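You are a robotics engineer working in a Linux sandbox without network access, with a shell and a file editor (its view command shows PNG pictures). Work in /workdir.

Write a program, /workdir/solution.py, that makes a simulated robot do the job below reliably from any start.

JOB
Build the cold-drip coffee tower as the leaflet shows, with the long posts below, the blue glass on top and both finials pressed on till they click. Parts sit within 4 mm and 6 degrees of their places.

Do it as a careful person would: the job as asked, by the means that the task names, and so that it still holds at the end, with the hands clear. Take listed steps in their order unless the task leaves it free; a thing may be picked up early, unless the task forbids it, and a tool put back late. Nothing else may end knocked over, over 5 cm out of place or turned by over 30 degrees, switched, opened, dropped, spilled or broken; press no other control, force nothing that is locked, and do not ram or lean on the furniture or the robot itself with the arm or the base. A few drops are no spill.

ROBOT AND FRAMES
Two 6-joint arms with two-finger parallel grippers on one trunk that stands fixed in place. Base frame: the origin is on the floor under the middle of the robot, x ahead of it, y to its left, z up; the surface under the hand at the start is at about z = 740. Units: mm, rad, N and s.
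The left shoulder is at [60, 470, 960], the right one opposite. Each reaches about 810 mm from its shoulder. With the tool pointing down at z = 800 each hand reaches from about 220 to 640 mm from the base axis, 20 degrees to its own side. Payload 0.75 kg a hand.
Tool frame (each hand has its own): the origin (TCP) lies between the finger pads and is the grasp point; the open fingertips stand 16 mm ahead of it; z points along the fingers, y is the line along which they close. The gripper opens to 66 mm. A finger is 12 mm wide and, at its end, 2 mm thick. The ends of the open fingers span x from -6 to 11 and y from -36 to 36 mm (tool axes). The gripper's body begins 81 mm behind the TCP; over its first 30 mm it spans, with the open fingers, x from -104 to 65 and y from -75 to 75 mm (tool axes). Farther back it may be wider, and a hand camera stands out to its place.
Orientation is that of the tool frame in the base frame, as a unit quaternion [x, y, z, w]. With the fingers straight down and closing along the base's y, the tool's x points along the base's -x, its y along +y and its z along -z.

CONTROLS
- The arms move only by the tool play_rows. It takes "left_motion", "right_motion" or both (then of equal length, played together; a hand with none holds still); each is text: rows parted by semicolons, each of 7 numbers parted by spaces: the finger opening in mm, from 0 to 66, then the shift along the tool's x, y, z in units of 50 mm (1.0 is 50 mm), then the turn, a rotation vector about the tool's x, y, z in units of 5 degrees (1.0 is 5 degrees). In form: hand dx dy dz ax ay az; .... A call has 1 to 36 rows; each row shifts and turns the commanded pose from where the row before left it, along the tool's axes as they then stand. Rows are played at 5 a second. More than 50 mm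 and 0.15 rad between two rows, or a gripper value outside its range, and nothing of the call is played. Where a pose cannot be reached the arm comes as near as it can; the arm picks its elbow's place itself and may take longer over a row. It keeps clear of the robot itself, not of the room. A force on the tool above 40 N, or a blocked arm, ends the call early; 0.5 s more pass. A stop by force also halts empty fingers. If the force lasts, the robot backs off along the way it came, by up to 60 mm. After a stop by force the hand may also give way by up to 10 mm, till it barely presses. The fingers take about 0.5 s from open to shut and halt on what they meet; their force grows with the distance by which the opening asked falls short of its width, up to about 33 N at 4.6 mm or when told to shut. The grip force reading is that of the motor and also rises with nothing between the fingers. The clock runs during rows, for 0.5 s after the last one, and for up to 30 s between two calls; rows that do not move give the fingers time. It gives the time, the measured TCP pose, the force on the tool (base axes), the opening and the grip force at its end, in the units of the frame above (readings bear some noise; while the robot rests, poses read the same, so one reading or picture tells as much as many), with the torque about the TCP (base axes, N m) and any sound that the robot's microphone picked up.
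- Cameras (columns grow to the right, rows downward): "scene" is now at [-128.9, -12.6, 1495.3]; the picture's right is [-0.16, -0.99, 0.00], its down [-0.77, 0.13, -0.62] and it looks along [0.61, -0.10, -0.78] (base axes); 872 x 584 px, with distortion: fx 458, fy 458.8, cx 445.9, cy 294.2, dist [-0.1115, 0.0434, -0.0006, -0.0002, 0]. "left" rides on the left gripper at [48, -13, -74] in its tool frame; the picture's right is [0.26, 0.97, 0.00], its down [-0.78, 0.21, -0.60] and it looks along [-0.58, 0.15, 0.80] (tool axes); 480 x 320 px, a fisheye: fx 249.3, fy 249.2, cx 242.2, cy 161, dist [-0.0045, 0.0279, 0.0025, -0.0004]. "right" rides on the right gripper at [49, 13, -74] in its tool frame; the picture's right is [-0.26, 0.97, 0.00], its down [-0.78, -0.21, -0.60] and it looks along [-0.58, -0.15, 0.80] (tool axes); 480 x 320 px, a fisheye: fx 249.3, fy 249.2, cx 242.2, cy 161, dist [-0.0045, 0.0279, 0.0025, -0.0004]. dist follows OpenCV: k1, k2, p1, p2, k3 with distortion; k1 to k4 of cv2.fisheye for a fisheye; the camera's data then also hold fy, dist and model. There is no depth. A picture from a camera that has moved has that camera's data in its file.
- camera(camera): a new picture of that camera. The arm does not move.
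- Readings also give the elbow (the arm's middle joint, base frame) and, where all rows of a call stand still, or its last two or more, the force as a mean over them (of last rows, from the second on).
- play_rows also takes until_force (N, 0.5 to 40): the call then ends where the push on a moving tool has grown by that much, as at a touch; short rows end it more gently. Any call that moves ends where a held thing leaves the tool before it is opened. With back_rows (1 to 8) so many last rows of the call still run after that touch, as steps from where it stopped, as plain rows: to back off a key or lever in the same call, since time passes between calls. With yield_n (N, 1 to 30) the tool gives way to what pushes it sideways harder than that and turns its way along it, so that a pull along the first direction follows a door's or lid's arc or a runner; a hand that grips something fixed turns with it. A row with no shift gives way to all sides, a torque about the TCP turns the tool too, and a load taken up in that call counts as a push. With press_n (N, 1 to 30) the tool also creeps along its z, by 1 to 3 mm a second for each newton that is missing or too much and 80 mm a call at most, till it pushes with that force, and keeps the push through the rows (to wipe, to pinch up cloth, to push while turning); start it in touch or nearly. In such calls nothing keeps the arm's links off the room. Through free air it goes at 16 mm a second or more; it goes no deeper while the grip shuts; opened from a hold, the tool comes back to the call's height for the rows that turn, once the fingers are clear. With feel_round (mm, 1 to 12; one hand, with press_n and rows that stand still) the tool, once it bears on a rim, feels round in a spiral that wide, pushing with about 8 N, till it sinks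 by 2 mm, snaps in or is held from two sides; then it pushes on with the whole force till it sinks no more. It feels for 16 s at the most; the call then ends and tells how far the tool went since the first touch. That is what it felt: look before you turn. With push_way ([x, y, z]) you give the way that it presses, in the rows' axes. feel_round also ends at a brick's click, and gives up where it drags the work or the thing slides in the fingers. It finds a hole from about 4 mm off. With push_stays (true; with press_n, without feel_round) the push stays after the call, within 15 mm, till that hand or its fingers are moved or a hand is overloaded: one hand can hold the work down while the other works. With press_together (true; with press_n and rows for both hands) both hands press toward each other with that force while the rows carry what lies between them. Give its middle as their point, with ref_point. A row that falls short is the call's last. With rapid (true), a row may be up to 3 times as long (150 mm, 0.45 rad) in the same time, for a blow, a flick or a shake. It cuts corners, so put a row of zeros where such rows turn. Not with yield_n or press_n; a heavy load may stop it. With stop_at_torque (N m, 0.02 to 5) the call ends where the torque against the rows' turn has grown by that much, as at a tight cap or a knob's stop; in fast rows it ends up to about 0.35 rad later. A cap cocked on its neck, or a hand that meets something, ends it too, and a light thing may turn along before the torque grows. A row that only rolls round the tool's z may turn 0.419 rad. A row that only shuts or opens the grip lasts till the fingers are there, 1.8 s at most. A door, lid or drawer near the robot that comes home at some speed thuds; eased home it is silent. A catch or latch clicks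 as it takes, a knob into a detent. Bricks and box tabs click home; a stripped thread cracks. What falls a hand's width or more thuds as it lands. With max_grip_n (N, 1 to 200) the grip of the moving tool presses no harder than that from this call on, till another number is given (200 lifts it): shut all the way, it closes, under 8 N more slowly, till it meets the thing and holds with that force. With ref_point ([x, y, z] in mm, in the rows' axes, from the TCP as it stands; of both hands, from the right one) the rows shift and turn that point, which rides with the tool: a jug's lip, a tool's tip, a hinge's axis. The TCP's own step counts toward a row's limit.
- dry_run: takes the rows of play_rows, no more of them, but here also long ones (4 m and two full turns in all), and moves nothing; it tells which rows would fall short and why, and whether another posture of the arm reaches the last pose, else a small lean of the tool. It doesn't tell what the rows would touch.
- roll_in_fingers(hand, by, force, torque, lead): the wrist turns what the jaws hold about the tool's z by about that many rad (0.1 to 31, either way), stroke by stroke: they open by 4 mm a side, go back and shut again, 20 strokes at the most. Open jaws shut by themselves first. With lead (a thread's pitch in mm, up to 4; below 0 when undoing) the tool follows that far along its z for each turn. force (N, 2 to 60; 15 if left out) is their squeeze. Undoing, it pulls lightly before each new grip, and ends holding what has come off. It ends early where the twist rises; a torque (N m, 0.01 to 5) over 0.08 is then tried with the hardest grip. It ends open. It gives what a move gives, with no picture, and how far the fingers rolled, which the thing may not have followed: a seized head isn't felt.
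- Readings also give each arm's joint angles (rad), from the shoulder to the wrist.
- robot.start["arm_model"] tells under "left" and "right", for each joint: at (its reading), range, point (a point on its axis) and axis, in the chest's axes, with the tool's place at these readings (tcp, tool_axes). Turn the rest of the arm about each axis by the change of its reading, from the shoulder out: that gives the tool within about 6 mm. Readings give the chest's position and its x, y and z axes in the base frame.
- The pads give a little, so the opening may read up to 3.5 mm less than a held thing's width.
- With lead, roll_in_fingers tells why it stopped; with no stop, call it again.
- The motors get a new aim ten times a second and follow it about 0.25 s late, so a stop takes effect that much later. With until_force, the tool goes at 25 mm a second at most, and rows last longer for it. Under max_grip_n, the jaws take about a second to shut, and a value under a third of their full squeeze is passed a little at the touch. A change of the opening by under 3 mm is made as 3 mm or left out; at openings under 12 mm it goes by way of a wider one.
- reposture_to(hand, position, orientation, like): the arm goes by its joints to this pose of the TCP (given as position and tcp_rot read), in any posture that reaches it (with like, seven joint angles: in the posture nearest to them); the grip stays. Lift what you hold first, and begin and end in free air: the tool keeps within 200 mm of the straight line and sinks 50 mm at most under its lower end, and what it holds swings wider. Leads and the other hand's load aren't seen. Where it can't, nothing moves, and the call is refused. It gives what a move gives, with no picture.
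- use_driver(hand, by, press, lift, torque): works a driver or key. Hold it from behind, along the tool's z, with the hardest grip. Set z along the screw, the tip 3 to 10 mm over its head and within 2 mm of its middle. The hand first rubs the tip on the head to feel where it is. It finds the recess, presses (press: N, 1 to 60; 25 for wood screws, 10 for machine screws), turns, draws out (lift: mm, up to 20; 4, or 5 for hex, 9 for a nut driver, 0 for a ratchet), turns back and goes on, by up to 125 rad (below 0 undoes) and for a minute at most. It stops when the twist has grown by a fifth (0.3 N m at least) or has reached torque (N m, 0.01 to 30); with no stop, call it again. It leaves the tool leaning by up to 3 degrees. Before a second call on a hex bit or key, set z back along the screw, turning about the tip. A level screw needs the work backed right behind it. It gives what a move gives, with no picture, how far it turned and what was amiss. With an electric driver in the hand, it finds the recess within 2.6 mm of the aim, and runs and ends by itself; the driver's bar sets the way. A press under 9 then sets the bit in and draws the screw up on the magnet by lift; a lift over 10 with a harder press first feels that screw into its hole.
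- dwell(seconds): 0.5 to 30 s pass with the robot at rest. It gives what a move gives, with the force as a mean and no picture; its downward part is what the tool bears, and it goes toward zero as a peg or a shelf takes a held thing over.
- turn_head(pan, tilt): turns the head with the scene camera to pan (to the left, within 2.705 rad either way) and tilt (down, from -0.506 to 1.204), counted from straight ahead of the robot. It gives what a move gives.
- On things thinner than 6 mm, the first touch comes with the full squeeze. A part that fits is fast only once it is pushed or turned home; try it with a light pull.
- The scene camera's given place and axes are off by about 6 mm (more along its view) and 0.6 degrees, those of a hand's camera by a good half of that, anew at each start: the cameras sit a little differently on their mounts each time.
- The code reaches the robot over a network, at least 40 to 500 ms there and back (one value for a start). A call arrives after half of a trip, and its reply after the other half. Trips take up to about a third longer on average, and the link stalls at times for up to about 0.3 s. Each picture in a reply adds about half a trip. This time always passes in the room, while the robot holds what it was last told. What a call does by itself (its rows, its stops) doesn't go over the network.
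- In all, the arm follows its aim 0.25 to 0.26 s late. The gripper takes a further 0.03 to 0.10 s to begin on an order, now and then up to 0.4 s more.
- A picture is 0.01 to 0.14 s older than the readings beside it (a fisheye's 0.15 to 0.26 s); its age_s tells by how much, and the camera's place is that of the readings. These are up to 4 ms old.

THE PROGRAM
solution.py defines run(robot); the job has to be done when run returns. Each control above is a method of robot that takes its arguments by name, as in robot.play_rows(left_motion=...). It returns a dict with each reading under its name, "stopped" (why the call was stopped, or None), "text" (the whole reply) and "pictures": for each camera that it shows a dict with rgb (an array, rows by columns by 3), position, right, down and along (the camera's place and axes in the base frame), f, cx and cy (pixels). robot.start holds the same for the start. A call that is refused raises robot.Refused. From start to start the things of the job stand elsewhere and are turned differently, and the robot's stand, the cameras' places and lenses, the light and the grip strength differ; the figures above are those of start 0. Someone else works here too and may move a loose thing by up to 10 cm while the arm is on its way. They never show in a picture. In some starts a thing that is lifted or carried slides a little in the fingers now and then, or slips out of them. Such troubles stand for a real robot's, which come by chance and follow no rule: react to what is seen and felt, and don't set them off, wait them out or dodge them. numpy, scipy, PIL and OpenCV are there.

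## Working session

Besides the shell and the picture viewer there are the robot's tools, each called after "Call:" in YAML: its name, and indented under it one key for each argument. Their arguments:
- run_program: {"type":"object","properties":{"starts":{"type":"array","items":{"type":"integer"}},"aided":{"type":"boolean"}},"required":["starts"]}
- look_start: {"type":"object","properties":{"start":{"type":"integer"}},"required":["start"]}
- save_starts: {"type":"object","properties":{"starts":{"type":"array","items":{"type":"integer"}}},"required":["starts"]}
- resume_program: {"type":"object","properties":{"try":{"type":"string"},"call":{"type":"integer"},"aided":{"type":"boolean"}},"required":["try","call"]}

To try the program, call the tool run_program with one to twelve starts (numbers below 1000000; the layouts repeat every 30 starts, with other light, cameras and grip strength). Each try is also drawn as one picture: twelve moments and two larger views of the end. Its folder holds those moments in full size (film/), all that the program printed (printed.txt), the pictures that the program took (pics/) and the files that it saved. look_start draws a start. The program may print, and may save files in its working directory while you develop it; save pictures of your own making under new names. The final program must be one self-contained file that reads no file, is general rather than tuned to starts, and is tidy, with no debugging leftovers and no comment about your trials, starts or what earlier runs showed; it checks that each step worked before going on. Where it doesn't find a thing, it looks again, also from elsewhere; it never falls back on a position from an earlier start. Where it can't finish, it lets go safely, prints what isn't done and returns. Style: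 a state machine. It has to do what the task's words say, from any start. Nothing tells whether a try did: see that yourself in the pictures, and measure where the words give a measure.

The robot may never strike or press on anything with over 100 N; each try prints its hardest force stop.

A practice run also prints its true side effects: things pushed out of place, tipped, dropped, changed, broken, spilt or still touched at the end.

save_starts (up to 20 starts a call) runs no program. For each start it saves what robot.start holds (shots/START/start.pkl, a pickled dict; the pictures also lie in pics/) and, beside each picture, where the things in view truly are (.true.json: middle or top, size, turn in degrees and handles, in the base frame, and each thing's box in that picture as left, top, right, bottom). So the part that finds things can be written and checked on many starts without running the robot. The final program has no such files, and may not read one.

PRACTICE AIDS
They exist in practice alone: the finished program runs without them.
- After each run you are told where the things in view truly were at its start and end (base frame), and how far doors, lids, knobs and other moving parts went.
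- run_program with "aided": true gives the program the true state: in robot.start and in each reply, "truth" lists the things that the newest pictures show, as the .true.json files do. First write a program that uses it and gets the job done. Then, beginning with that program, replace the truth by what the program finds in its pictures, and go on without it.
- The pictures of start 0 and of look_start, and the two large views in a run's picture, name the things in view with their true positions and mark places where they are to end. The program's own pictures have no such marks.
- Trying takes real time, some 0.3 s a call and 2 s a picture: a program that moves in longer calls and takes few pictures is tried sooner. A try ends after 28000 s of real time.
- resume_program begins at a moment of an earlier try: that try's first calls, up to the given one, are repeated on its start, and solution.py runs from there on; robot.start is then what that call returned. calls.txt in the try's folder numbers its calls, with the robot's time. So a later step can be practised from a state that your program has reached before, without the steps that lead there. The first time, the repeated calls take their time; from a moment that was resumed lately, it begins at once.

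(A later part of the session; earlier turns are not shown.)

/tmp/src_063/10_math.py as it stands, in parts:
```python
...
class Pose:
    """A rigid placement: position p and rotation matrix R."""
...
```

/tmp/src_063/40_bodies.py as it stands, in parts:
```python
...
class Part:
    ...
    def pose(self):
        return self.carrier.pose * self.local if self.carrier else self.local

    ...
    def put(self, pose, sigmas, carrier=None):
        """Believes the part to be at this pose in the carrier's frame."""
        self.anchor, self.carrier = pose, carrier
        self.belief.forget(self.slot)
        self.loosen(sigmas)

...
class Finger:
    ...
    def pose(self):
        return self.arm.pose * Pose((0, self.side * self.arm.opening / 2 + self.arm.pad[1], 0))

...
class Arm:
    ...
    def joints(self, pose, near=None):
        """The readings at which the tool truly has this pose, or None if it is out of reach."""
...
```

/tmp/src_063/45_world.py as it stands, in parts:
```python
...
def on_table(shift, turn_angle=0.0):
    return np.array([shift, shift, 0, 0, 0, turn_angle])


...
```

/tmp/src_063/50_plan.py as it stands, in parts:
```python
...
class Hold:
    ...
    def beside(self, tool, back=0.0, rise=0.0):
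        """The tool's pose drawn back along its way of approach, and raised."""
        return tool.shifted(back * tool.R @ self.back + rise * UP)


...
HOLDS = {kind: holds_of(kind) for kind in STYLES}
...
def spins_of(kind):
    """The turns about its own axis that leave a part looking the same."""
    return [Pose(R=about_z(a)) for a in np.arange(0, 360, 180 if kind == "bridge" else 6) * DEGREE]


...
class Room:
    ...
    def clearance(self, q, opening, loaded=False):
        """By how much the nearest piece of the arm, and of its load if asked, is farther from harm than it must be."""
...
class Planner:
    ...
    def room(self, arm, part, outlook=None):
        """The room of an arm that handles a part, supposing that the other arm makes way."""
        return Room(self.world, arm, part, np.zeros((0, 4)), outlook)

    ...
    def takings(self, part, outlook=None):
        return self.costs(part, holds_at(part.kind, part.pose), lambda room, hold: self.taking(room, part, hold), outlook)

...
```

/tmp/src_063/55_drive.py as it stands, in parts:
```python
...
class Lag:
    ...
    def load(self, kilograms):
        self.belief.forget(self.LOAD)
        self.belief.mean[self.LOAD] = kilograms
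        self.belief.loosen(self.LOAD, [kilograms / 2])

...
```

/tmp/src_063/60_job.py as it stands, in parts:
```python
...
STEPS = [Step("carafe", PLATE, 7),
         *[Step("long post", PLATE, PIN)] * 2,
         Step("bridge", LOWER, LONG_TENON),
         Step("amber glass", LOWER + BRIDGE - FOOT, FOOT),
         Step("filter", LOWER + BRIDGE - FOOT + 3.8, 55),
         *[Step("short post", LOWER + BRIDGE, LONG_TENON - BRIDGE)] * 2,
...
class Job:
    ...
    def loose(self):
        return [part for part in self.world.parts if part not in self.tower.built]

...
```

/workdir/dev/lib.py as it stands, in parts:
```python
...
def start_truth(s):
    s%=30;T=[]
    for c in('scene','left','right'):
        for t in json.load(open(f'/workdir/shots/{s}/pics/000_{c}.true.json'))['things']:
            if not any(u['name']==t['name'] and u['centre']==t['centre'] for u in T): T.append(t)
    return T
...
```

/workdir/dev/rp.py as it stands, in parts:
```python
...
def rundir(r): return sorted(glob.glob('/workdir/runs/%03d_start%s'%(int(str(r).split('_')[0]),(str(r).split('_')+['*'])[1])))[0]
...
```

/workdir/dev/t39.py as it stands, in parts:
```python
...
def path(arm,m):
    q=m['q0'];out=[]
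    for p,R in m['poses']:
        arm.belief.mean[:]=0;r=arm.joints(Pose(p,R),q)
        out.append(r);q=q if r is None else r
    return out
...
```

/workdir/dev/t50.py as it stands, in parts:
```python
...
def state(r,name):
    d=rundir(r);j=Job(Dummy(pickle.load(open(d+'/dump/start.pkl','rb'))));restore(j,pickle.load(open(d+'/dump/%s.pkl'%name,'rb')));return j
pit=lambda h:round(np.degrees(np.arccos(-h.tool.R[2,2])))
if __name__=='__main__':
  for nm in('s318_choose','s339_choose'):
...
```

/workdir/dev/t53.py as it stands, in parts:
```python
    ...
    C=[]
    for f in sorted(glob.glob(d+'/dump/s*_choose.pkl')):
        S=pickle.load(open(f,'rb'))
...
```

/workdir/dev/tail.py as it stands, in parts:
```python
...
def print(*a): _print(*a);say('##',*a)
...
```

Call:
run_program:
  starts: [114,115,116,117,118,119,120,121,122,123,124,125]
  aided: false

```text
start 114: the program ran to its end; ended at 715 s after 367 calls; force stops 0; side effects: none; picture: runs/063_start114/film.png
truly, at the start (base frame, mm): iron tower base middle [528.0, 23.0, 759.0], turned 0.0 degrees; long post middle [559.0, 324.0, 817.0], turned -120.0 degrees; short post middle [509.0, 237.0, 797.0], turned -120.0 degrees; wooden bridge middle [256.0, 276.0, 746.0], turned 77.0 degrees; long post middle [534.0, 280.0, 817.0], turned -120.0 degrees; short post middle [484.0, 194.0, 797.0], turned -120.0 degrees; wooden bridge middle [389.0, 248.0, 746.0], turned -90.0 degrees; small carafe middle [277.0, -403.0, 778.0], turned -140.0 degrees; amber brewing glass middle [272.0, -266.0, 769.0], turned -117.0 degrees; stemmed filter middle [255.0, 83.0, 774.0], turned -180.0 degrees; blue water glass middle [320.0, -47.0, 780.0], turned -16.0 degrees; wooden lid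 middle [531.0, -242.0, 755.0], turned 132.0 degrees; brass finial middle [393.0, -7.0, 752.0], turned 7.0 degrees; brass finial middle [351.0, 78.0, 752.0], turned 163.0 degrees; peg board middle [522.0, 259.0, 752.0], turned -120.0 degrees
truly, at the end (base frame, mm): iron tower base middle [528.0, 23.0, 759.0], turned 0.0 degrees; long post middle [597.0, 24.0, 827.0], turned -73.0 degrees; short post middle [597.0, 24.0, 924.0], turned -108.0 degrees; wooden bridge middle [529.0, 23.0, 954.0], turned 180.0 degrees; long post middle [460.0, 23.0, 827.0], turned -145.0 degrees; short post middle [460.0, 23.0, 924.0], turned -138.0 degrees; wooden bridge middle [529.0, 23.0, 871.0], turned 180.0 degrees; small carafe middle [529.0, 24.0, 798.0], turned 16.0 degrees; amber brewing glass middle [529.0, 22.0, 886.0], turned 21.0 degrees; stemmed filter middle [528.0, 22.0, 895.0], turned -58.0 degrees; blue water glass middle [529.0, 23.0, 980.0], turned -28.0 degrees; wooden lid middle [528.0, 23.0, 1028.0], turned 157.0 degrees; brass finial middle [460.0, 23.0, 973.0], turned -59.0 degrees; brass finial middle [597.0, 24.0, 973.0], turned 175.0 degrees
the tower is built

start 115: the program ran to its end; ended at 678 s after 383 calls; force stops 0; side effects: none; picture: runs/063_start115/film.png
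truly, at the start (base frame, mm): iron tower base middle [431.0, -98.0, 759.0], turned -108.0 degrees; long post middle [545.0, 268.0, 817.0], turned -97.0 degrees; short post middle [534.0, 169.0, 797.0], turned -97.0 degrees; wooden bridge middle [246.0, 135.0, 746.0], turned 96.0 degrees; long post middle [539.0, 218.0, 817.0], turned -97.0 degrees; short post middle [528.0, 119.0, 797.0], turned -97.0 degrees; wooden bridge middle [375.0, 207.0, 746.0], turned -93.0 degrees; small carafe middle [267.0, -175.0, 778.0], turned -22.0 degrees; amber brewing glass middle [341.0, -368.0, 769.0], turned -126.0 degrees; stemmed filter middle [420.0, -263.0, 774.0], turned 105.0 degrees; blue water glass middle [466.0, -333.0, 780.0], turned -1.0 degrees; wooden lid middle [558.0, -344.0, 755.0], turned 96.0 degrees; brass finial middle [318.0, 8.0, 752.0], turned 143.0 degrees; brass finial middle [557.0, -53.0, 752.0], turned 142.0 degrees; juice beaker middle [345.0, 805.0, 773.0], turned -90.0 degrees; strainer cone middle [450.0, 845.0, 774.0], turned -90.0 degrees
truly, at the end (base frame, mm): iron tower base middle [431.0, -98.0, 759.0], turned -108.0 degrees; long post middle [410.0, -163.0, 827.0], turned -48.0 degrees; short post middle [411.0, -163.0, 924.0], turned -109.0 degrees; wooden bridge middle [432.0, -98.0, 871.0], turned 72.0 degrees; long post middle [452.0, -34.0, 827.0], turned -121.0 degrees; short post middle [453.0, -33.0, 924.0], turned -114.0 degrees; wooden bridge middle [432.0, -97.0, 954.0], turned -108.0 degrees; small carafe middle [431.0, -98.0, 798.0], turned -33.0 degrees; amber brewing glass middle [432.0, -98.0, 886.0], turned -83.0 degrees; stemmed filter middle [431.0, -98.0, 895.0], turned 118.0 degrees; blue water glass middle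 [432.0, -98.0, 980.0], turned 24.0 degrees; wooden lid middle [432.0, -99.0, 1028.0], turned 127.0 degrees; brass finial middle [453.0, -33.0, 973.0], turned 132.0 degrees; brass finial middle [411.0, -163.0, 973.0], turned 95.0 degrees; juice beaker middle [345.0, 805.0, 773.0], turned -90.0 degrees
the tower is built

start 116: the program ran to its end; ended at 729 s after 392 calls; force stops 0; side effects: none; picture: runs/063_start116/film.png
truly, at the start (base frame, mm): iron tower base middle [569.0, -275.0, 759.0], turned -67.0 degrees; long post middle [578.0, 87.0, 817.0], turned -102.0 degrees; short post middle [557.0, -11.0, 797.0], turned -102.0 degrees; wooden bridge middle [327.0, 102.0, 746.0], turned -76.0 degrees; long post middle [568.0, 38.0, 817.0], turned -102.0 degrees; short post middle [547.0, -60.0, 797.0], turned -102.0 degrees; wooden bridge middle [440.0, 46.0, 746.0], turned 91.0 degrees; small carafe middle [387.0, -522.0, 778.0], turned -95.0 degrees; amber brewing glass middle [300.0, -434.0, 769.0], turned 132.0 degrees; stemmed filter middle [322.0, -89.0, 774.0], turned -119.0 degrees; blue water glass middle [563.0, -458.0, 780.0], turned -75.0 degrees; wooden lid middle [414.0, -144.0, 755.0], turned -20.0 degrees; brass finial middle [294.0, -334.0, 752.0], turned 93.0 degrees; brass finial middle [514.0, -127.0, 752.0], turned -74.0 degrees; peg board middle [563.0, 14.0, 752.0], turned -102.0 degrees
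truly, at the end (base frame, mm): iron tower base middle [569.0, -275.0, 759.0], turned -67.0 degrees; long post middle [597.0, -337.0, 827.0], turned -169.0 degrees; short post middle [596.0, -338.0, 924.0], turned -133.0 degrees; wooden bridge middle [569.0, -275.0, 871.0], turned 113.0 degrees; long post middle [543.0, -212.0, 827.0], turned 156.0 degrees; short post middle [543.0, -212.0, 924.0], turned -120.0 degrees; wooden bridge middle [570.0, -274.0, 954.0], turned 113.0 degrees; small carafe middle [570.0, -275.0, 798.0], turned -65.0 degrees; amber brewing glass middle [570.0, -274.0, 886.0], turned 155.0 degrees; stemmed filter middle [569.0, -273.0, 895.0], turned -154.0 degrees; blue water glass middle [570.0, -274.0, 980.0], turned -58.0 degrees; wooden lid middle [569.0, -275.0, 1028.0], turned -45.0 degrees; brass finial middle [596.0, -338.0, 973.0], turned 123.0 degrees; brass finial middle [543.0, -212.0, 973.0], turned -32.0 degrees; juice beaker middle [395.0, 655.0, 773.0], turned -90.0 degrees; auger middle [390.0, 745.0, 778.0], turned -90.0 degrees
the tower is built

start 117: the program ran to its end; ended at 724 s after 391 calls; force stops 0; side effects: none; picture: runs/063_start117/film.png
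truly, at the start (base frame, mm): iron tower base middle [542.0, 124.0, 759.0], turned 0.0 degrees; long post middle [682.0, 378.0, 817.0], turned -91.0 degrees; short post middle [681.0, 278.0, 797.0], turned -91.0 degrees; wooden bridge middle [355.0, 233.0, 746.0], turned 68.0 degrees; long post middle [682.0, 328.0, 817.0], turned -91.0 degrees; short post middle [680.0, 228.0, 797.0], turned -91.0 degrees; wooden bridge middle [531.0, 339.0, 746.0], turned 72.0 degrees; small carafe middle [641.0, -129.0, 778.0], turned -112.0 degrees; amber brewing glass middle [568.0, -225.0, 769.0], turned 145.0 degrees; stemmed filter middle [345.0, -132.0, 774.0], turned -78.0 degrees; blue water glass middle [620.0, -2.0, 780.0], turned 179.0 degrees; wooden lid middle [420.0, -68.0, 755.0], turned 85.0 degrees; brass finial middle [376.0, 17.0, 752.0], turned -105.0 degrees; brass finial middle [505.0, -21.0, 752.0], turned -119.0 degrees; blue shorts middle [481.0, -858.0, 778.0], its own corners (two of the hem, then the upper outer ends) [[519.0, -878.0, 746.0], [514.0, -787.0, 745.0], [501.0, -757.0, 780.0], [579.0, -901.0, 746.0]], the middle of its top edge [467.0, -779.0, 799.0], 19% lying open; wash basket middle [480.0, -850.0, 772.0], turned -90.0 degrees
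truly, at the end (base frame, mm): iron tower base middle [543.0, 124.0, 759.0], turned 0.0 degrees; wooden bridge middle [544.0, 125.0, 954.0], turned -179.0 degrees; long post middle [475.0, 123.0, 827.0], turned -121.0 degrees; short post middle [475.0, 124.0, 924.0], turned -115.0 degrees; wooden bridge middle [542.0, 124.0, 871.0], turned 1.0 degrees; small carafe middle [542.0, 125.0, 798.0], turned -69.0 degrees; amber brewing glass middle [543.0, 125.0, 886.0], turned -179.0 degrees; stemmed filter middle [544.0, 124.0, 895.0], turned -48.0 degrees; blue water glass middle [544.0, 126.0, 980.0], turned -151.0 degrees; wooden lid middle [544.0, 126.0, 1028.0], turned 104.0 degrees; brass finial middle [475.0, 124.0, 973.0], turned -86.0 degrees; brass finial middle [611.0, 125.0, 973.0], turned -131.0 degrees
the tower is built

start 118: the program ran to its end; ended at 730 s after 362 calls; force stops 0; side effects: none; picture: runs/063_start118/film.png
truly, at the start (base frame, mm): iron tower base middle [450.0, 1.0, 759.0], turned -90.0 degrees; long post middle [430.0, 295.0, 817.0], turned -90.0 degrees; short post middle [430.0, 195.0, 797.0], turned -90.0 degrees; wooden bridge middle [252.0, 205.0, 746.0], turned 12.0 degrees; long post middle [430.0, 245.0, 817.0], turned -90.0 degrees; short post middle [430.0, 145.0, 797.0], turned -90.0 degrees; wooden bridge middle [650.0, 168.0, 746.0], turned 103.0 degrees; small carafe middle [431.0, -358.0, 778.0], turned -112.0 degrees; amber brewing glass middle [397.0, -197.0, 769.0], turned 132.0 degrees; stemmed filter middle [266.0, -72.0, 774.0], turned -18.0 degrees; blue water glass middle [222.0, -316.0, 780.0], turned -28.0 degrees; wooden lid middle [283.0, -203.0, 755.0], turned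 -177.0 degrees; brass finial middle [214.0, 26.0, 752.0], turned 132.0 degrees; brass finial middle [470.0, -260.0, 752.0], turned -33.0 degrees; peg board middle [430.0, 220.0, 752.0], turned -90.0 degrees
truly, at the end (base frame, mm): iron tower base middle [450.0, 1.0, 759.0], turned -90.0 degrees; long post middle [450.0, 69.0, 827.0], turned -108.0 degrees; short post middle [450.0, 69.0, 924.0], turned -103.0 degrees; wooden bridge middle [449.0, 2.0, 871.0], turned 90.0 degrees; long post middle [450.0, -66.0, 827.0], turned -132.0 degrees; short post middle [450.0, -66.0, 924.0], turned -12.0 degrees; wooden bridge middle [451.0, 2.0, 954.0], turned 90.0 degrees; small carafe middle [450.0, 1.0, 798.0], turned -92.0 degrees; amber brewing glass middle [450.0, 2.0, 886.0], turned 144.0 degrees; stemmed filter middle [449.0, 2.0, 895.0], turned 0.0 degrees; blue water glass middle [451.0, 1.0, 980.0], turned -129.0 degrees; wooden lid middle [451.0, 0.0, 1028.0], turned -140.0 degrees; brass finial middle [450.0, -66.0, 973.0], turned 25.0 degrees; brass finial middle [450.0, 69.0, 973.0], turned -5.0 degrees
the tower is built

start 119: the program ran to its end; ended at 712 s after 365 calls; force stops 0; side effects: none; picture: runs/063_start119/film.png
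truly, at the start (base frame, mm): iron tower base middle [424.0, -117.0, 759.0], turned -80.0 degrees; long post middle [524.0, 234.0, 817.0], turned -108.0 degrees; short post middle [493.0, 139.0, 797.0], turned -108.0 degrees; wooden bridge middle [280.0, 210.0, 746.0], turned -91.0 degrees; long post middle [509.0, 187.0, 817.0], turned -108.0 degrees; short post middle [477.0, 92.0, 797.0], turned -108.0 degrees; wooden bridge middle [379.0, 190.0, 746.0], turned -93.0 degrees; small carafe middle [255.0, -334.0, 778.0], turned -106.0 degrees; amber brewing glass middle [559.0, -199.0, 769.0], turned 0.0 degrees; stemmed filter middle [304.0, 59.0, 774.0], turned -87.0 degrees; blue water glass middle [460.0, -435.0, 780.0], turned 60.0 degrees; wooden lid middle [276.0, -133.0, 755.0], turned -157.0 degrees; brass finial middle [567.0, -85.0, 752.0], turned -44.0 degrees; brass finial middle [569.0, -263.0, 752.0], turned -136.0 degrees; peg board middle [501.0, 163.0, 752.0], turned -108.0 degrees
truly, at the end (base frame, mm): iron tower base middle [424.0, -117.0, 759.0], turned -80.0 degrees; long post middle [436.0, -184.0, 827.0], turned -129.0 degrees; short post middle [413.0, -49.0, 924.0], turned -121.0 degrees; wooden bridge middle [425.0, -117.0, 871.0], turned -80.0 degrees; long post middle [413.0, -50.0, 827.0], turned -129.0 degrees; short post middle [436.0, -185.0, 924.0], turned -96.0 degrees; wooden bridge middle [424.0, -117.0, 954.0], turned -81.0 degrees; small carafe middle [424.0, -117.0, 798.0], turned -60.0 degrees; amber brewing glass middle [425.0, -117.0, 886.0], turned -20.0 degrees; stemmed filter middle [423.0, -117.0, 895.0], turned -113.0 degrees; blue water glass middle [423.0, -117.0, 980.0], turned 99.0 degrees; wooden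 lid middle [423.0, -118.0, 1028.0], turned -173.0 degrees; brass finial middle [436.0, -185.0, 973.0], turned -94.0 degrees; brass finial middle [413.0, -49.0, 973.0], turned -103.0 degrees; juice beaker middle [345.0, 805.0, 773.0], turned -90.0 degrees
the tower is built

start 120: the program ran to its end; ended at 811 s after 410 calls; force stops 0; side effects: none; picture: runs/063_start120/film.png
truly, at the start (base frame, mm): iron tower base middle [537.0, -104.0, 759.0], turned 97.0 degrees; long post middle [537.0, 229.0, 817.0], turned -92.0 degrees; short post middle [533.0, 129.0, 797.0], turned -92.0 degrees; wooden bridge middle [295.0, 121.0, 746.0], turned -94.0 degrees; long post middle [535.0, 179.0, 817.0], turned -92.0 degrees; short post middle [531.0, 79.0, 797.0], turned -92.0 degrees; wooden bridge middle [416.0, 106.0, 746.0], turned -71.0 degrees; small carafe middle [397.0, -294.0, 778.0], turned 38.0 degrees; amber brewing glass middle [386.0, -93.0, 769.0], turned -8.0 degrees; stemmed filter middle [268.0, -141.0, 774.0], turned -63.0 degrees; blue water glass middle [509.0, -544.0, 780.0], turned -85.0 degrees; wooden lid middle [609.0, -340.0, 755.0], turned -76.0 degrees; brass finial middle [302.0, -371.0, 752.0], turned 13.0 degrees; brass finial middle [291.0, -248.0, 752.0], turned 138.0 degrees; peg board middle [534.0, 154.0, 752.0], turned -92.0 degrees; coffee tower leaflet middle [790.0, -384.0, 873.0], turned -94.0 degrees
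truly, at the end (base frame, mm): iron tower base middle [537.0, -104.0, 759.0], turned 97.0 degrees; long post middle [546.0, -171.0, 827.0], turned -142.0 degrees; short post middle [546.0, -171.0, 924.0], turned -148.0 degrees; wooden bridge middle [537.0, -103.0, 871.0], turned -83.0 degrees; long post middle [529.0, -37.0, 827.0], turned -153.0 degrees; short post middle [529.0, -36.0, 924.0], turned -154.0 degrees; wooden bridge middle [538.0, -104.0, 954.0], turned -83.0 degrees; small carafe middle [537.0, -104.0, 798.0], turned 47.0 degrees; amber brewing glass middle [538.0, -102.0, 886.0], turned -19.0 degrees; stemmed filter middle [537.0, -102.0, 895.0], turned -109.0 degrees; blue water glass middle [539.0, -105.0, 980.0], turned -40.0 degrees; wooden lid middle [539.0, -105.0, 1028.0], turned -32.0 degrees; brass finial middle [546.0, -171.0, 973.0], turned -63.0 degrees; brass finial middle [529.0, -36.0, 973.0], turned 103.0 degrees; juice beaker middle [395.0, 755.0, 773.0], turned -90.0 degrees; auger middle [390.0, 845.0, 778.0], turned -90.0 degrees
the tower is built

start 121: the program ran to its end; ended at 710 s after 372 calls; force stops 0; side effects: none; picture: runs/063_start121/film.png
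truly, at the start (base frame, mm): iron tower base middle [538.0, 94.0, 759.0], turned -157.0 degrees; long post middle [592.0, 385.0, 817.0], turned -71.0 degrees; short post middle [625.0, 291.0, 797.0], turned -71.0 degrees; wooden bridge middle [322.0, 333.0, 746.0], turned 105.0 degrees; long post middle [608.0, 338.0, 817.0], turned -71.0 degrees; short post middle [641.0, 243.0, 797.0], turned -71.0 degrees; wooden bridge middle [481.0, 331.0, 746.0], turned -85.0 degrees; small carafe middle [608.0, -275.0, 778.0], turned -179.0 degrees; amber brewing glass middle [386.0, -134.0, 769.0], turned -14.0 degrees; stemmed filter middle [441.0, -325.0, 774.0], turned 101.0 degrees; blue water glass middle [581.0, -86.0, 780.0], turned -54.0 degrees; wooden lid middle [363.0, 22.0, 755.0], turned 29.0 degrees; brass finial middle [312.0, 157.0, 752.0], turned -140.0 degrees; brass finial middle [455.0, -89.0, 752.0], turned 172.0 degrees; peg board middle [617.0, 314.0, 752.0], turned -71.0 degrees
truly, at the end (base frame, mm): iron tower base middle [538.0, 94.0, 759.0], turned -157.0 degrees; long post middle [600.0, 121.0, 827.0], turned -90.0 degrees; short post middle [600.0, 121.0, 924.0], turned -85.0 degrees; wooden bridge middle [539.0, 94.0, 954.0], turned 23.0 degrees; long post middle [476.0, 67.0, 827.0], turned -97.0 degrees; short post middle [476.0, 67.0, 924.0], turned -91.0 degrees; wooden bridge middle [539.0, 94.0, 871.0], turned 23.0 degrees; small carafe middle [539.0, 94.0, 798.0], turned -65.0 degrees; amber brewing glass middle [540.0, 94.0, 886.0], turned 16.0 degrees; stemmed filter middle [540.0, 93.0, 895.0], turned 131.0 degrees; blue water glass middle [539.0, 94.0, 980.0], turned -54.0 degrees; wooden lid middle [539.0, 94.0, 1028.0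], turned 22.0 degrees; brass finial middle [476.0, 67.0, 973.0], turned -93.0 degrees; brass finial middle [600.0, 121.0, 973.0], turned -176.0 degrees
the tower is built

start 122: the program ran to its end; ended at 535 s after 201 calls; force stops 0; side effects: none; picture: runs/063_start122/film.png
truly, at the start (base frame, mm): iron tower base middle [450.0, -196.0, 759.0], turned -18.0 degrees; long post middle [532.0, 154.0, 817.0], turned -84.0 degrees; short post middle [543.0, 55.0, 797.0], turned -84.0 degrees; wooden bridge middle [263.0, 50.0, 746.0], turned -93.0 degrees; long post middle [538.0, 105.0, 817.0], turned -84.0 degrees; short post middle [549.0, 5.0, 797.0], turned -84.0 degrees; wooden bridge middle [428.0, 84.0, 746.0], turned -87.0 degrees; small carafe middle [240.0, -469.0, 778.0], turned 84.0 degrees; amber brewing glass middle [540.0, -321.0, 769.0], turned -90.0 degrees; stemmed filter middle [628.0, -129.0, 774.0], turned 171.0 degrees; blue water glass middle [494.0, -500.0, 780.0], turned -103.0 degrees; wooden lid middle [326.0, -345.0, 755.0], turned -66.0 degrees; brass finial middle [253.0, -258.0, 752.0], turned -6.0 degrees; brass finial middle [251.0, -172.0, 752.0], turned -61.0 degrees; juice beaker middle [345.0, 705.0, 773.0], turned -90.0 degrees; strainer cone middle [450.0, 745.0, 774.0], turned -90.0 degrees
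truly, at the end (base frame, mm): iron tower base middle [450.0, -196.0, 759.0], turned -18.0 degrees; long post middle [515.0, -216.0, 827.0], turned -143.0 degrees; short post middle [544.0, 55.0, 797.0], turned -84.0 degrees; wooden bridge middle [451.0, -196.0, 871.0], turned 162.0 degrees; long post middle [386.0, -175.0, 827.0], turned -168.0 degrees; short post middle [549.0, 5.0, 797.0], turned -84.0 degrees; wooden bridge middle [428.0, 84.0, 746.0], turned -87.0 degrees; small carafe middle [451.0, -196.0, 798.0], turned -11.0 degrees; amber brewing glass middle [452.0, -195.0, 886.0], turned -71.0 degrees; stemmed filter middle [708.0, -129.0, 774.0], turned 174.0 degrees; blue water glass middle [494.0, -500.0, 780.0], turned -103.0 degrees; wooden lid middle [326.0, -345.0, 755.0], turned -66.0 degrees; brass finial middle [253.0, -258.0, 752.0], turned -6.0 degrees; brass finial middle [251.0, -172.0, 752.0], turned -61.0 degrees; juice beaker middle [345.0, 705.0, 773.0], turned -90.0 degrees; auger middle [340.0, 795.0, 778.0], turned -90.0 degrees
trouble: the long post is not where it was
trouble: the filter is not where it was
trouble: no way to bring the filter to its seat
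trouble: no way to bring the filter to its seat
trouble: no way to bring the filter to its seat
trouble: no way to bring the filter to its seat
trouble: no way to bring the filter to its seat
trouble: no way to bring the filter to its seat
trouble: no way to bring the filter to its seat
trouble: no way to bring the filter to its seat
trouble: no way to bring the filter to its seat
trouble: no way to bring the filter to its seat
trouble: no way to bring the filter to its seat
trouble: no way to bring the filter to its seat
trouble: no way to bring the filter to its seat
trouble: no way to bring the filter to its seat
not done: filter, short post, short post, bridge, finial, finial, blue glass, lid

start 123: the program ran to its end; ended at 732 s after 384 calls; force stops 0; side effects: none; picture: runs/063_start123/film.png
truly, at the start (base frame, mm): iron tower base middle [464.0, -76.0, 759.0], turned -99.0 degrees; long post middle [652.0, 256.0, 817.0], turned -116.0 degrees; short post middle [609.0, 166.0, 797.0], turned -116.0 degrees; wooden bridge middle [305.0, -99.0, 746.0], turned -79.0 degrees; long post middle [630.0, 211.0, 817.0], turned -116.0 degrees; short post middle [587.0, 121.0, 797.0], turned -116.0 degrees; wooden bridge middle [390.0, 194.0, 746.0], turned -129.0 degrees; small carafe middle [414.0, -465.0, 778.0], turned -100.0 degrees; amber brewing glass middle [560.0, -432.0, 769.0], turned 72.0 degrees; stemmed filter middle [400.0, -223.0, 774.0], turned -1.0 degrees; blue water glass middle [599.0, -181.0, 780.0], turned -73.0 degrees; wooden lid middle [334.0, -370.0, 755.0], turned -122.0 degrees; brass finial middle [632.0, -114.0, 752.0], turned -93.0 degrees; brass finial middle [344.0, 49.0, 752.0], turned -169.0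 degrees; juice beaker middle [395.0, 805.0, 773.0], turned -90.0 degrees; strainer cone middle [500.0, 845.0, 774.0], turned -90.0 degrees
truly, at the end (base frame, mm): iron tower base middle [464.0, -76.0, 759.0], turned -99.0 degrees; long post middle [454.0, -143.0, 827.0], turned -109.0 degrees; short post middle [454.0, -143.0, 924.0], turned -87.0 degrees; wooden bridge middle [465.0, -77.0, 871.0], turned -99.0 degrees; long post middle [475.0, -9.0, 827.0], turned -141.0 degrees; short post middle [475.0, -9.0, 924.0], turned -135.0 degrees; wooden bridge middle [464.0, -76.0, 954.0], turned -99.0 degrees; small carafe middle [464.0, -76.0, 798.0], turned -56.0 degrees; amber brewing glass middle [466.0, -76.0, 886.0], turned 110.0 degrees; stemmed filter middle [466.0, -77.0, 895.0], turned 2.0 degrees; blue water glass middle [465.0, -76.0, 980.0], turned -50.0 degrees; wooden lid middle [464.0, -76.0, 1028.0], turned 163.0 degrees; brass finial middle [454.0, -143.0, 973.0], turned -96.0 degrees; brass finial middle [475.0, -9.0, 973.0], turned 165.0 degrees; juice beaker middle [395.0, 805.0, 773.0], turned -90.0 degrees
trouble: the amber glass is not where it was
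the tower is built

start 124: the program ran to its end; ended at 772 s after 420 calls; force stops 0; side effects: none; picture: runs/063_start124/film.png
truly, at the start (base frame, mm): iron tower base middle [436.0, -151.0, 759.0], turned -94.0 degrees; long post middle [407.0, 208.0, 817.0], turned -59.0 degrees; short post middle [459.0, 122.0, 797.0], turned -59.0 degrees; wooden bridge middle [290.0, -87.0, 746.0], turned -90.0 degrees; long post middle [433.0, 165.0, 817.0], turned -59.0 degrees; short post middle [485.0, 79.0, 797.0], turned -59.0 degrees; wooden bridge middle [631.0, 153.0, 746.0], turned -64.0 degrees; small carafe middle [578.0, -216.0, 778.0], turned 96.0 degrees; amber brewing glass middle [515.0, -503.0, 769.0], turned 147.0 degrees; stemmed filter middle [293.0, 121.0, 774.0], turned 4.0 degrees; blue water glass middle [344.0, -324.0, 780.0], turned 134.0 degrees; wooden lid middle [550.0, -385.0, 755.0], turned 78.0 degrees; brass finial middle [306.0, 240.0, 752.0], turned -98.0 degrees; brass finial middle [331.0, -208.0, 752.0], turned -173.0 degrees; peg board middle [446.0, 143.0, 752.0], turned -59.0 degrees
truly, at the end (base frame, mm): iron tower base middle [436.0, -151.0, 759.0], turned -94.0 degrees; long post middle [441.0, -83.0, 827.0], turned -51.0 degrees; short post middle [432.0, -219.0, 924.0], turned -87.0 degrees; wooden bridge middle [436.0, -152.0, 871.0], turned -94.0 degrees; long post middle [432.0, -219.0, 827.0], turned -69.0 degrees; short post middle [441.0, -83.0, 924.0], turned -70.0 degrees; wooden bridge middle [436.0, -150.0, 954.0], turned -94.0 degrees; small carafe middle [436.0, -152.0, 798.0], turned 144.0 degrees; amber brewing glass middle [437.0, -151.0, 886.0], turned -169.0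 degrees; stemmed filter middle [437.0, -151.0, 895.0], turned -23.0 degrees; blue water glass middle [436.0, -149.0, 980.0], turned 148.0 degrees; wooden lid middle [436.0, -150.0, 1028.0], turned 110.0 degrees; brass finial middle [432.0, -219.0, 973.0], turned -142.0 degrees; brass finial middle [441.0, -83.0, 973.0], turned 164.0 degrees; juice beaker middle [395.0, 805.0, 773.0], turned -90.0 degrees
trouble: the carafe is not where it was
the tower is built

start 125: the program ran to its end; ended at 881 s after 367 calls; force stops 0; side effects: none; picture: runs/063_start125/film.png
truly, at the start (base frame, mm): iron tower base middle [395.0, -21.0, 759.0], turned 38.0 degrees; long post middle [560.0, 210.0, 817.0], turned -73.0 degrees; short post middle [590.0, 115.0, 797.0], turned -73.0 degrees; wooden bridge middle [265.0, 199.0, 746.0], turned -77.0 degrees; long post middle [575.0, 162.0, 817.0], turned -73.0 degrees; short post middle [604.0, 67.0, 797.0], turned -73.0 degrees; wooden bridge middle [385.0, 245.0, 746.0], turned -99.0 degrees; small carafe middle [339.0, -453.0, 778.0], turned 122.0 degrees; amber brewing glass middle [409.0, -291.0, 769.0], turned -44.0 degrees; stemmed filter middle [299.0, -304.0, 774.0], turned 169.0 degrees; blue water glass middle [517.0, -177.0, 780.0], turned 174.0 degrees; wooden lid middle [236.0, -181.0, 755.0], turned -50.0 degrees; brass finial middle [235.0, 39.0, 752.0], turned 99.0 degrees; brass finial middle [569.0, -16.0, 752.0], turned 87.0 degrees; peg board middle [582.0, 139.0, 752.0], turned -73.0 degrees
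truly, at the end (base frame, mm): iron tower base middle [395.0, -21.0, 759.0], turned 38.0 degrees; long post middle [448.0, 21.0, 827.0], turned -94.0 degrees; short post middle [448.0, 21.0, 924.0], turned -87.0 degrees; wooden bridge middle [396.0, -21.0, 871.0], turned -142.0 degrees; long post middle [341.0, -63.0, 827.0], turned -105.0 degrees; short post middle [341.0, -64.0, 924.0], turned -92.0 degrees; wooden bridge middle [395.0, -21.0, 954.0], turned -141.0 degrees; small carafe middle [395.0, -22.0, 798.0], turned 173.0 degrees; amber brewing glass middle [396.0, -21.0, 886.0], turned -24.0 degrees; stemmed filter middle [397.0, -20.0, 895.0], turned -176.0 degrees; blue water glass middle [396.0, -20.0, 980.0], turned -166.0 degrees; wooden lid middle [395.0, -19.0, 1028.0], turned -119.0 degrees; brass finial middle [341.0, -64.0, 973.0], turned 20.0 degrees; brass finial middle [448.0, 21.0, 973.0], turned 83.0 degrees
the tower is built
```

View /workdir/runs/063_start122/film.png

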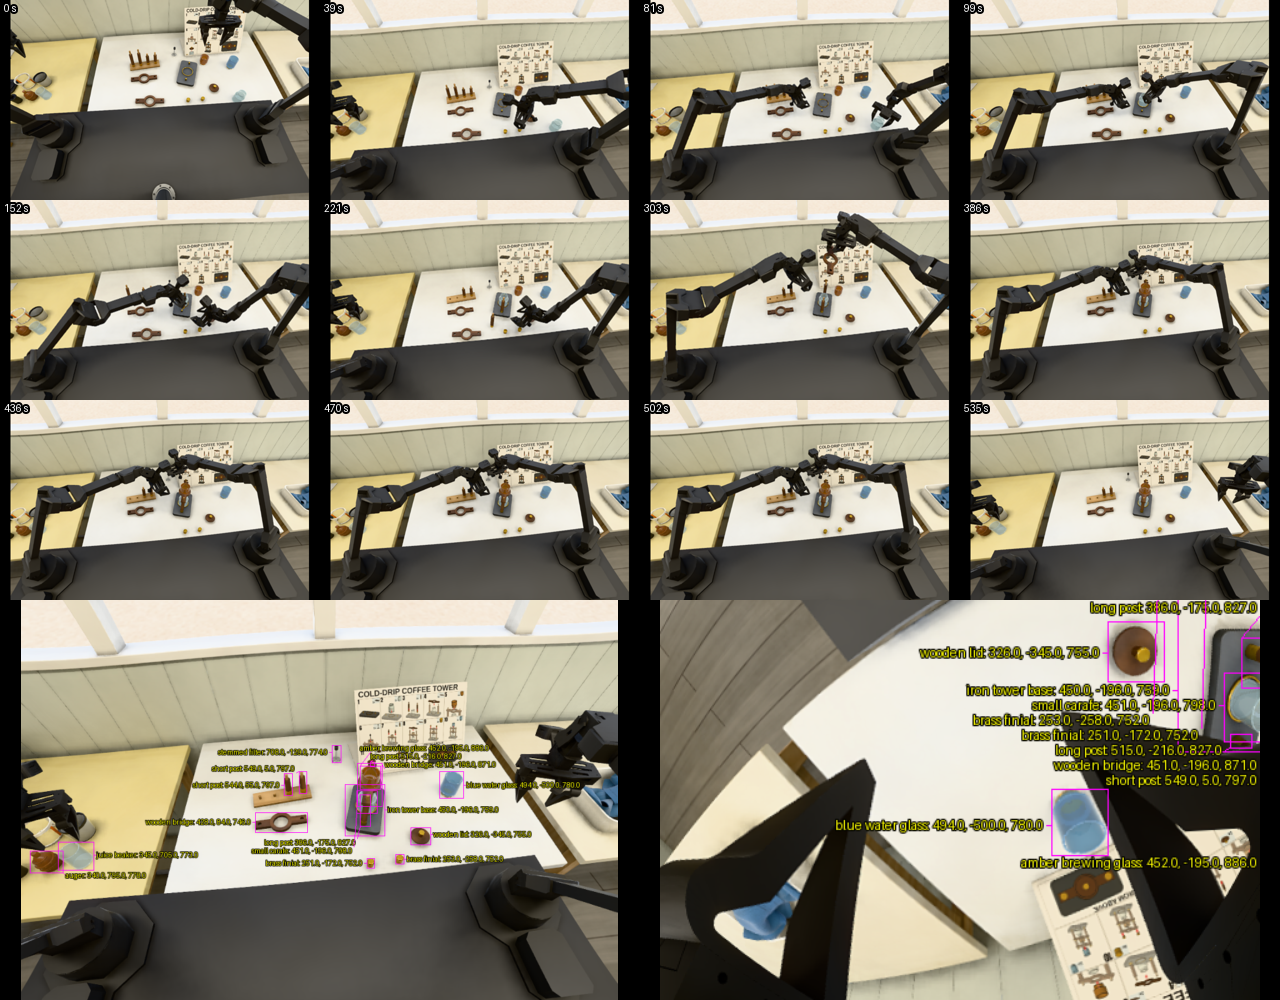

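```bash
cd /workdir; sed -n '/^class Arm/,$p' src/40_bodies.py; ls runs | grep -E "start(2|32|62|92)$"
```

```text
class Arm:
    """An arm's joints as read, and the model that tells where its hand truly is."""

    known = True

    def __init__(self, name, belief, start):
        self.name, self.belief = name, belief
        self.side = -1 if name == "left" else 1
        self.shoulder = np.array([60.0, -470.0 * self.side, 960.0])
        self.stand = belief.slot([2.5, 2.5, 2, 0.004, 0.004, 0.003])
        self.offsets = belief.slot([0.012, 0.009, 0.009, 0.035, 0.022, 0.03])
        self.slop = belief.slot(SLOP)
        self.slot = slice(self.stand.start, self.slop.stop)
        self.jaw = belief.slot([0.7])
        self.q = self.opening = self.read_pose = None
        self.read(start)
        self.fingers = [Finger(self, side) for side in (-1, 1)]
        self.camera = HandCamera(self, start["pictures"][name])
        self.held = None
        self.calibrated = False

    def read(self, reply):
        self.q = np.delete(np.array(reply[self.name + "_joint angles"], float), 2)
        self.opening = float(reply[self.name + "_gripper_width"])
        self.read_pose = Pose(reply[self.name + "_position"],
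                              Rotation.from_quat(reply[self.name + "_tcp_rot"]).as_matrix())
        self.adjust(self.read_pose.p - self.ideal(self.q)[0].p, 200)

    def adjust(self, twist, damping):
        """Corrects the joints' readings so that the tool makes this small shift, or shift and turn."""
        scale = TURN_LEVER[:len(twist)]
        rates = self.jacobian(self.q)[:len(twist)] * scale[:, None]
        self.q = self.q + np.linalg.solve(rates.T @ rates + damping ** 2 * np.eye(6), rates.T @ (twist * scale))

    def jacobian(self, q):
        tool, points, axes = self.ideal(q)
        return np.c_[np.cross(axes, tool.p - points), axes].T

    def ideal(self, q):
        """The tool's pose in a faultless arm, with a point on each joint's axis and that axis."""
        s = self.side
        upper = about_z(s * q[0]) @ about_y(q[1])
        fore = upper @ about_y(q[2])
        wrist = fore @ about_z(s * q[3]) @ about_y(q[4])
        elbow = self.shoulder + upper @ UPPER_ARM
        centre = elbow + FOREARM * fore[:, 2]
        return (Pose(centre + HAND * wrist[:, 2], wrist @ about_z(s * q[5])),
                np.array([self.shoulder, self.shoulder, elbow, centre, centre, centre]),
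                np.array([s * UP, upper[:, 1], upper[:, 1], s * fore[:, 2], wrist[:, 1], s * wrist[:, 2]]))

    def errors(self):
        mean = self.belief.mean
        stand = Pose(self.shoulder).nudged(mean[self.stand]) * Pose(-self.shoulder)
        return stand, mean[self.offsets] + mean[self.slop]

    def tool(self, q):
        stand, offsets = self.errors()
        return stand * self.ideal(q + offsets)[0]

    def joints(self, pose, near=None):
        """The readings at which the tool truly has this pose, or None if it is out of reach."""
        stand, offsets = self.errors()
        pose = stand.inverse() * pose
        x, y, z = pose.p - HAND * pose.R[:, 2] - self.shoulder
        far, upper = length((x, y, z)), length(UPPER_ARM)
        if not 50 < far < upper + FOREARM:
            return None
        crook, bearing = np.arctan2(UPPER_ARM[0], UPPER_ARM[2]), np.arctan2(y, x)
        lift = np.arctan2(np.hypot(x, y), z) - np.arccos((far ** 2 + upper ** 2 - FOREARM ** 2) / (2 * far * upper))
        bend = np.arccos((far ** 2 - upper ** 2 - FOREARM ** 2) / (2 * upper * FOREARM))
        m = (about_z(bearing) @ about_y(lift + bend)).T @ pose.R
        wrist = np.array([self.side * np.arctan2(m[1, 2], m[0, 2]), np.arccos(np.clip(m[2, 2], -1, 1)),
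                          self.side * np.arctan2(m[2, 1], -m[2, 0])])
        if abs(wrap(wrist[0] - (0 if near is None else near[3]))) > np.pi / 2:
            wrist = wrap(wrist * (1, -1, 1) + (np.pi, 0, np.pi))
        q = np.r_[self.side * bearing, lift - crook, bend + crook, wrist] - offsets
        return q if (LIMITS[0] < q).all() and (q < LIMITS[1]).all() else None

    @property
    def pose(self):
        return self.tool(self.q)

    @property
    def pad(self):
        return PAD + (0, self.belief.mean[self.jaw][0], 0)

    def bearing(self, point):
        return float(np.arctan2(point[1] - self.shoulder[1], point[0] - self.shoulder[0]))

    def motion(self):
        _, points, axes = self.ideal(self.q + self.errors()[1])
        turns = np.c_[np.cross(points, axes), axes].T
        return self.belief.columns(self.slot, np.c_[lever(self.shoulder), turns, turns])

    def balls(self, q, opening):
        """Balls (x, y, z, radius) that cover the links, then the hand, then the fingers."""
        stand, offsets = self.errors()
        tool, points, _ = self.ideal(q + offsets)
        links = np.vstack([np.linspace(points[1], points[2], 5), np.linspace(points[2], points[3], 6)[1:-1]])
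        local = np.vstack([HAND_BALLS * (1, self.side, 1, 1)]
                          + [(FINGER_BALLS + (0, opening / 2, 0, 0)) * (1, side, 1, 1) for side in (-1, 1)])
        return np.c_[stand.out(np.vstack([links, tool.out(local[:, :3])])), np.r_[LINK_RADII, local[:, 3]]]
036_start2
047_start32
049_start62
059_start92
```

```bash
cd /workdir/dev; export OMP_NUM_THREADS=1; ls ../runs/049_start62/dump | grep choose | tr '\n' ' '; cat > t54.py <<'E'
from t50 import *
def choose_state(r,kind,k=0):
    d=rundir(r);C=[]
    for f in sorted(glob.glob(d+'/dump/s*_choose.pkl')):
        S=pickle.load(open(f,'rb'))
        if len(S['built'])<len(STEPS) and STEPS[len(S['built'])].kind==kind: C.append(os.path.basename(f)[:-4])
    return state(r,C[k])
if __name__=='__main__':
  j=choose_state('49_62','filter');P=j.planner;w=j.world
  part=[p for p in j.loose() if p.kind=='filter'][0];print(part.pose.p,w.base.pose.p)
  for x in (628,660,690,708,728):
    part.put(Pose((x,-129,740)),on_table(1,.01))
    print(x,[(a.name[0],pit(h),round(float(c),1)) for (a,h),c in P.takings(part).items()])
  part.put(Pose((708,-129,740)),on_table(1,.01))
  arm=w.arms[1] if w.arms[1].name=='right' else w.arms[0];room=P.room(arm,part)
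  for h in HOLDS['filter']:
    out=[]
    for spin in spins_of('filter'):
        t=part.pose*spin*h.tool;q=arm.joints(t)
        if q is None: continue
        ps=[q]+[arm.joints(h.beside(t,*o),q) for o in ((55,0),(25,0),(0,25))]
        out.append('%d:%s'%(np.degrees(np.arctan2(spin.R[1,0],spin.R[0,0])),'/'.join('-' if p is None else '%d'%room.clearance(p,h.opening) for p in ps)+('' if any(p is None for p in ps) or all(p[4]*q[4]>0 and abs(p[4])>.08 for p in ps) else 's')))
    print(pit(h),' '.join(out))
  B=w.backdrop;m=(B[:,0]<800)&(abs(B[:,1]+250)<250);print(B[m].min(0),B[m].max(0))
E
python3 t54.py
```

```text
s019_choose.pkl s041_choose.pkl s070_choose.pkl s086_choose.pkl s112_choose.pkl s119_choose.pkl s147_choose.pkl s173_choose.pkl s198_choose.pkl s224_choose.pkl s251_choose.pkl s276_choose.pkl s303_choose.pkl s332_choose.pkl s357_choose.pkl [ 627.1 -131.2  740. ] [ 449.4 -198.1  740. ]
628 [('r', 30, 0.1), ('r', 40, 1.9), ('r', 45, 2.6), ('r', 20, 3.3), ('r', 50, 3.8), ('r', 65, 6.0), ('r', 55, 6.0), ('r', 60, 11.6), ('r', 70, 12.4)]
660 [('r', 40, 0.9), ('r', 45, 2.2), ('r', 50, 3.2), ('r', 30, 5.7)]
690 [('r', 45, 12.7)]
708 []
728 []
0 
10 
20 
30 
40 
45 18:-22/2/-22/-24 24:-19/-5/-20/-21 29:-21/-13/-19/-21 36:-25/-22/-24/-25 42:-24/-23/-23/-22
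50 6:-20/19/0/-12 12:-22/10/-10/-19 18:-20/2/-17/-21 24:-18/-6/-23/-21 29:-21/-14/-20/-20 36:-21/-20/-20/-20 42:-23/-24/-23/-20 48:-32/-21/-18/-24
55 6:-17/3/-7/-9 12:-23/-3/-6/-17 18:-22/-3/-13/-25 24:-18/-5/-23/-24 29:-24/-12/-23/-20s 36:-21/-16/-25/-21 42:-25/-22/-24/-25 48:-34/-19/-19/-25 54:-39/-21/-26/-33
60 6:-31/-15/-21/-11 12:-31/-25/-18/-16 18:-25/-25/-17/-23 24:-21/-15/-24/-23s 29:-23/-14/-25/-21s 36:-21/-15/-22/-21 42:-26/-23/-22/-21 48:-34/-19/-19/-25 54:-39/-22/-26/-32
65 0:-34/-19/-34/-23 6:-44/-28/-34/-25 12:-45/-44/-31/-24 18:-38/-44/-32/-22 24:-35/-32/-44/-22 29:-29/-24/-34/-21 36:-24/-14/-22/-24 42:-26/-23/-22/-21 48:-33/-20/-21/-25 54:-42/-22/-27/-33
70 6:-48/-37/-43/-39 12:-50/-51/-37/-38 18:-43/-49/-48/-34 24:-48/-40/-50/-33 29:-38/-37/-45/-27 36:-23/-21/-29/-22 42:-27/-22/-24/-19 48:-35/-23/-23/-26 54:-45/-22/-28/-35
75 6:-52/-50/-44/-52 12:-49/-51/-39/-49 18:-47/-49/-53/-47 24:-45/-43/-50/-46 29:-39/-39/-45/-41 36:-25/-22/-28/-26 42:-29/-23/-22/-21 48:-38/-25/-21/-28
80 12:-52/-52/-49/-48 18:-51/-44/-50/-48 24:-49/-38/-46/-50 29:-39/-33/-36/-45 36:-22/-22/-23/-28 42:-31/-22/-19/-22
85 18:-48/-49/-51/-49 24:-50/-41/-44/-50 29:-40/-32/-35/-40 36:-25/-25/-24/-23
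[ 595. -490.  740.] [ 799.6 -200.  1016. ]
```

```bash
cd /workdir/dev; export OMP_NUM_THREADS=1; sed -n '/def map_table/,/^    def [a-z_]*(.*$/p' ../src/45_world.py | head -60; grep -n "backdrop" ../src/45_world.py; python3 - <<'E'
from lib import *
for s in range(30):
    for t in start_truth(s):
        if 'leaflet' in t['name']: print(s,{k:v for k,v in t.items() if k in('centre','size','yaw','tilt','foot_top_z')})
E
python3 - <<'E'
from t54 import *
j=choose_state('49_62','filter');w=j.world;B=w.backdrop
for z in np.unique(B[:,2].round())[::3]:
    m=(abs(B[:,2]-z)<.6)&(abs(B[:,1]+300)<60);print(z,B[m][:,0].min().round() if m.any() else None,end=' | ')
print();m=(B[:,0]<760)&(B[:,2]<741);print(B[m][:,:2].astype(int).tolist())
E
```

```text
    def map_table(self, view):
        """Finds from the head's view where the table is bare, and where the leaflet and the wall begin."""
        grid = table_grid(np.arange(180, 1000, 5.0), np.arange(-750, 600, 5.0))
        points, eye = grid.reshape(-1, 3), view.pose.p
        pixels = view.pixels(points)
        parts = [(part.shape, part.pose) for part in self.parts if part.known]
        covered = np.isfinite(cast_all(parts, eye, unit(points - eye))[0]) | screened(eye, points, self.screens(self.head))
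        grey = cv2.GaussianBlur(view.rgb.mean(2), (0, 0), 0.8)
        printed = cv2.dilate(1 - grey / np.maximum(cv2.morphologyEx(grey, cv2.MORPH_CLOSE, np.ones((9, 9))), 1), None)
        white = view.odds[..., TOP] + view.odds[..., STEEL]
        plain = (view.sample(white, pixels) > 0.5) & (view.sample(printed, pixels) < 0.08)
        covered, plain, shown = (a.reshape(grid.shape[:2]).astype(np.uint8) for a in (covered, plain, view.shows(pixels)))
        covered = cv2.dilate(covered, np.ones((7, 7)))
        strange = cv2.morphologyEx((1 - plain) & (1 - covered) & shown, cv2.MORPH_CLOSE, np.ones((17, 17)))
        strange = cv2.morphologyEx(strange, cv2.MORPH_OPEN, np.ones((17, 17)))
        foot = grid[(strange > cv2.erode(strange, np.ones((3, 3)))) & (grid[..., 0] > 480) & (grid[..., 1] > -640)
                    & (grid[..., 1] < 300)][::2]
        self.backdrop = np.vstack([self.backdrop] + [foot + (0.4 * z - 5, 0, z) for z in range(0, 280, 12)])
        self.beyond = cKDTree(np.vstack([self.backdrop, grid[(strange > 0) & (grid[..., 0] > 480)]]))
        bare = cv2.erode((plain | covered) & shown & (1 - strange), np.ones((7, 7)), borderValue=0) > 0
        bare &= (grid[..., 0] > 255) & (grid[..., 0] < 640) & (np.abs(grid[..., 1]) < 500)
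        self.bare_table = grid[::2, ::2][bare[::2, ::2]]
72:        self.backdrop = np.array([[2000.0, 0, 0]])        # points on the leaflet and the wall
73:        self.beyond = cKDTree(self.backdrop)              # spots of the table's plane that are no table
265:        taken = cKDTree(np.vstack([self.backdrop] + [other.pose.out(other.shape.skin) for other in self.parts
332:        self.backdrop = np.vstack([self.backdrop] + [foot + (0.4 * z - 5, 0, z) for z in range(0, 280, 12)])
333:        self.beyond = cKDTree(np.vstack([self.backdrop, grid[(strange > 0) & (grid[..., 0] > 480)]]))
0 {'centre': [790.0, -384.0, 873.0], 'size': [420.0, 193.0, 265.0], 'yaw': -94.0, 'tilt': 0, 'foot_top_z': [740.0, 1005.0]}
3 {'centre': [794.0, -349.0, 873.0], 'size': [420.0, 193.0, 265.0], 'yaw': -87.0, 'tilt': 0, 'foot_top_z': [740.0, 1005.0]}
7 {'centre': [743.0, -357.0, 873.0], 'size': [420.0, 193.0, 265.0], 'yaw': -92.0, 'tilt': 0, 'foot_top_z': [740.0, 1005.0]}
18 {'centre': [726.0, -234.0, 873.0], 'size': [420.0, 193.0, 265.0], 'yaw': -97.0, 'tilt': 0, 'foot_top_z': [740.0, 1005.0]}
20 {'centre': [727.0, -487.0, 873.0], 'size': [420.0, 193.0, 265.0], 'yaw': -89.0, 'tilt': 0, 'foot_top_z': [740.0, 1005.0]}
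28 {'centre': [655.0, -234.0, 873.0], 'size': [420.0, 193.0, 265.0], 'yaw': -82.0, 'tilt': 0, 'foot_top_z': [740.0, 1005.0]}
0.0 None | 764.0 605.0 | 800.0 619.0 | 836.0 633.0 | 872.0 648.0 | 908.0 662.0 | 944.0 677.0 | 980.0 691.0 | 1016.0 705.0 | 
[[710, -635], [720, -635], [640, -630], [650, -630], [660, -630], [670, -630], [680, -630], [690, -630], [700, -630], [710, -630], [635, -625], [630, -620], [625, -610], [625, -600], [625, -590], [625, -580], [625, -570], [625, -560], [620, -550], [620, -545], [620, -535], [620, -525], [620, -515], [620, -505], [620, -500], [615, -490], [615, -480], [615, -470], [615, -460], [615, -450], [615, -440], [615, -430], [615, -420], [615, -410], [615, -400], [620, -395], [630, -395], [630, -385], [630, -375], [630, -365], [630, -355], [630, -345], [630, -335], [630, -325], [630, -315], [610, -305], [620, -305], [630, -305], [610, -300], [605, -295], [600, -290], [595, -280], [595, -270], [595, -260], [595, -250], [595, -240], [690, -235], [700, -235], [710, -235], [720, -235], [730, -235], [740, -235], [750, -235], [690, -230], [595, -225], [595, -220], [690, -215], [595, -210], [685, -210], [685, -205], [600, -200], [610, -200], [620, -200], [630, -200], [640, -200], [650, -200], [660, -200], [670, -200], [680, -200]]
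```

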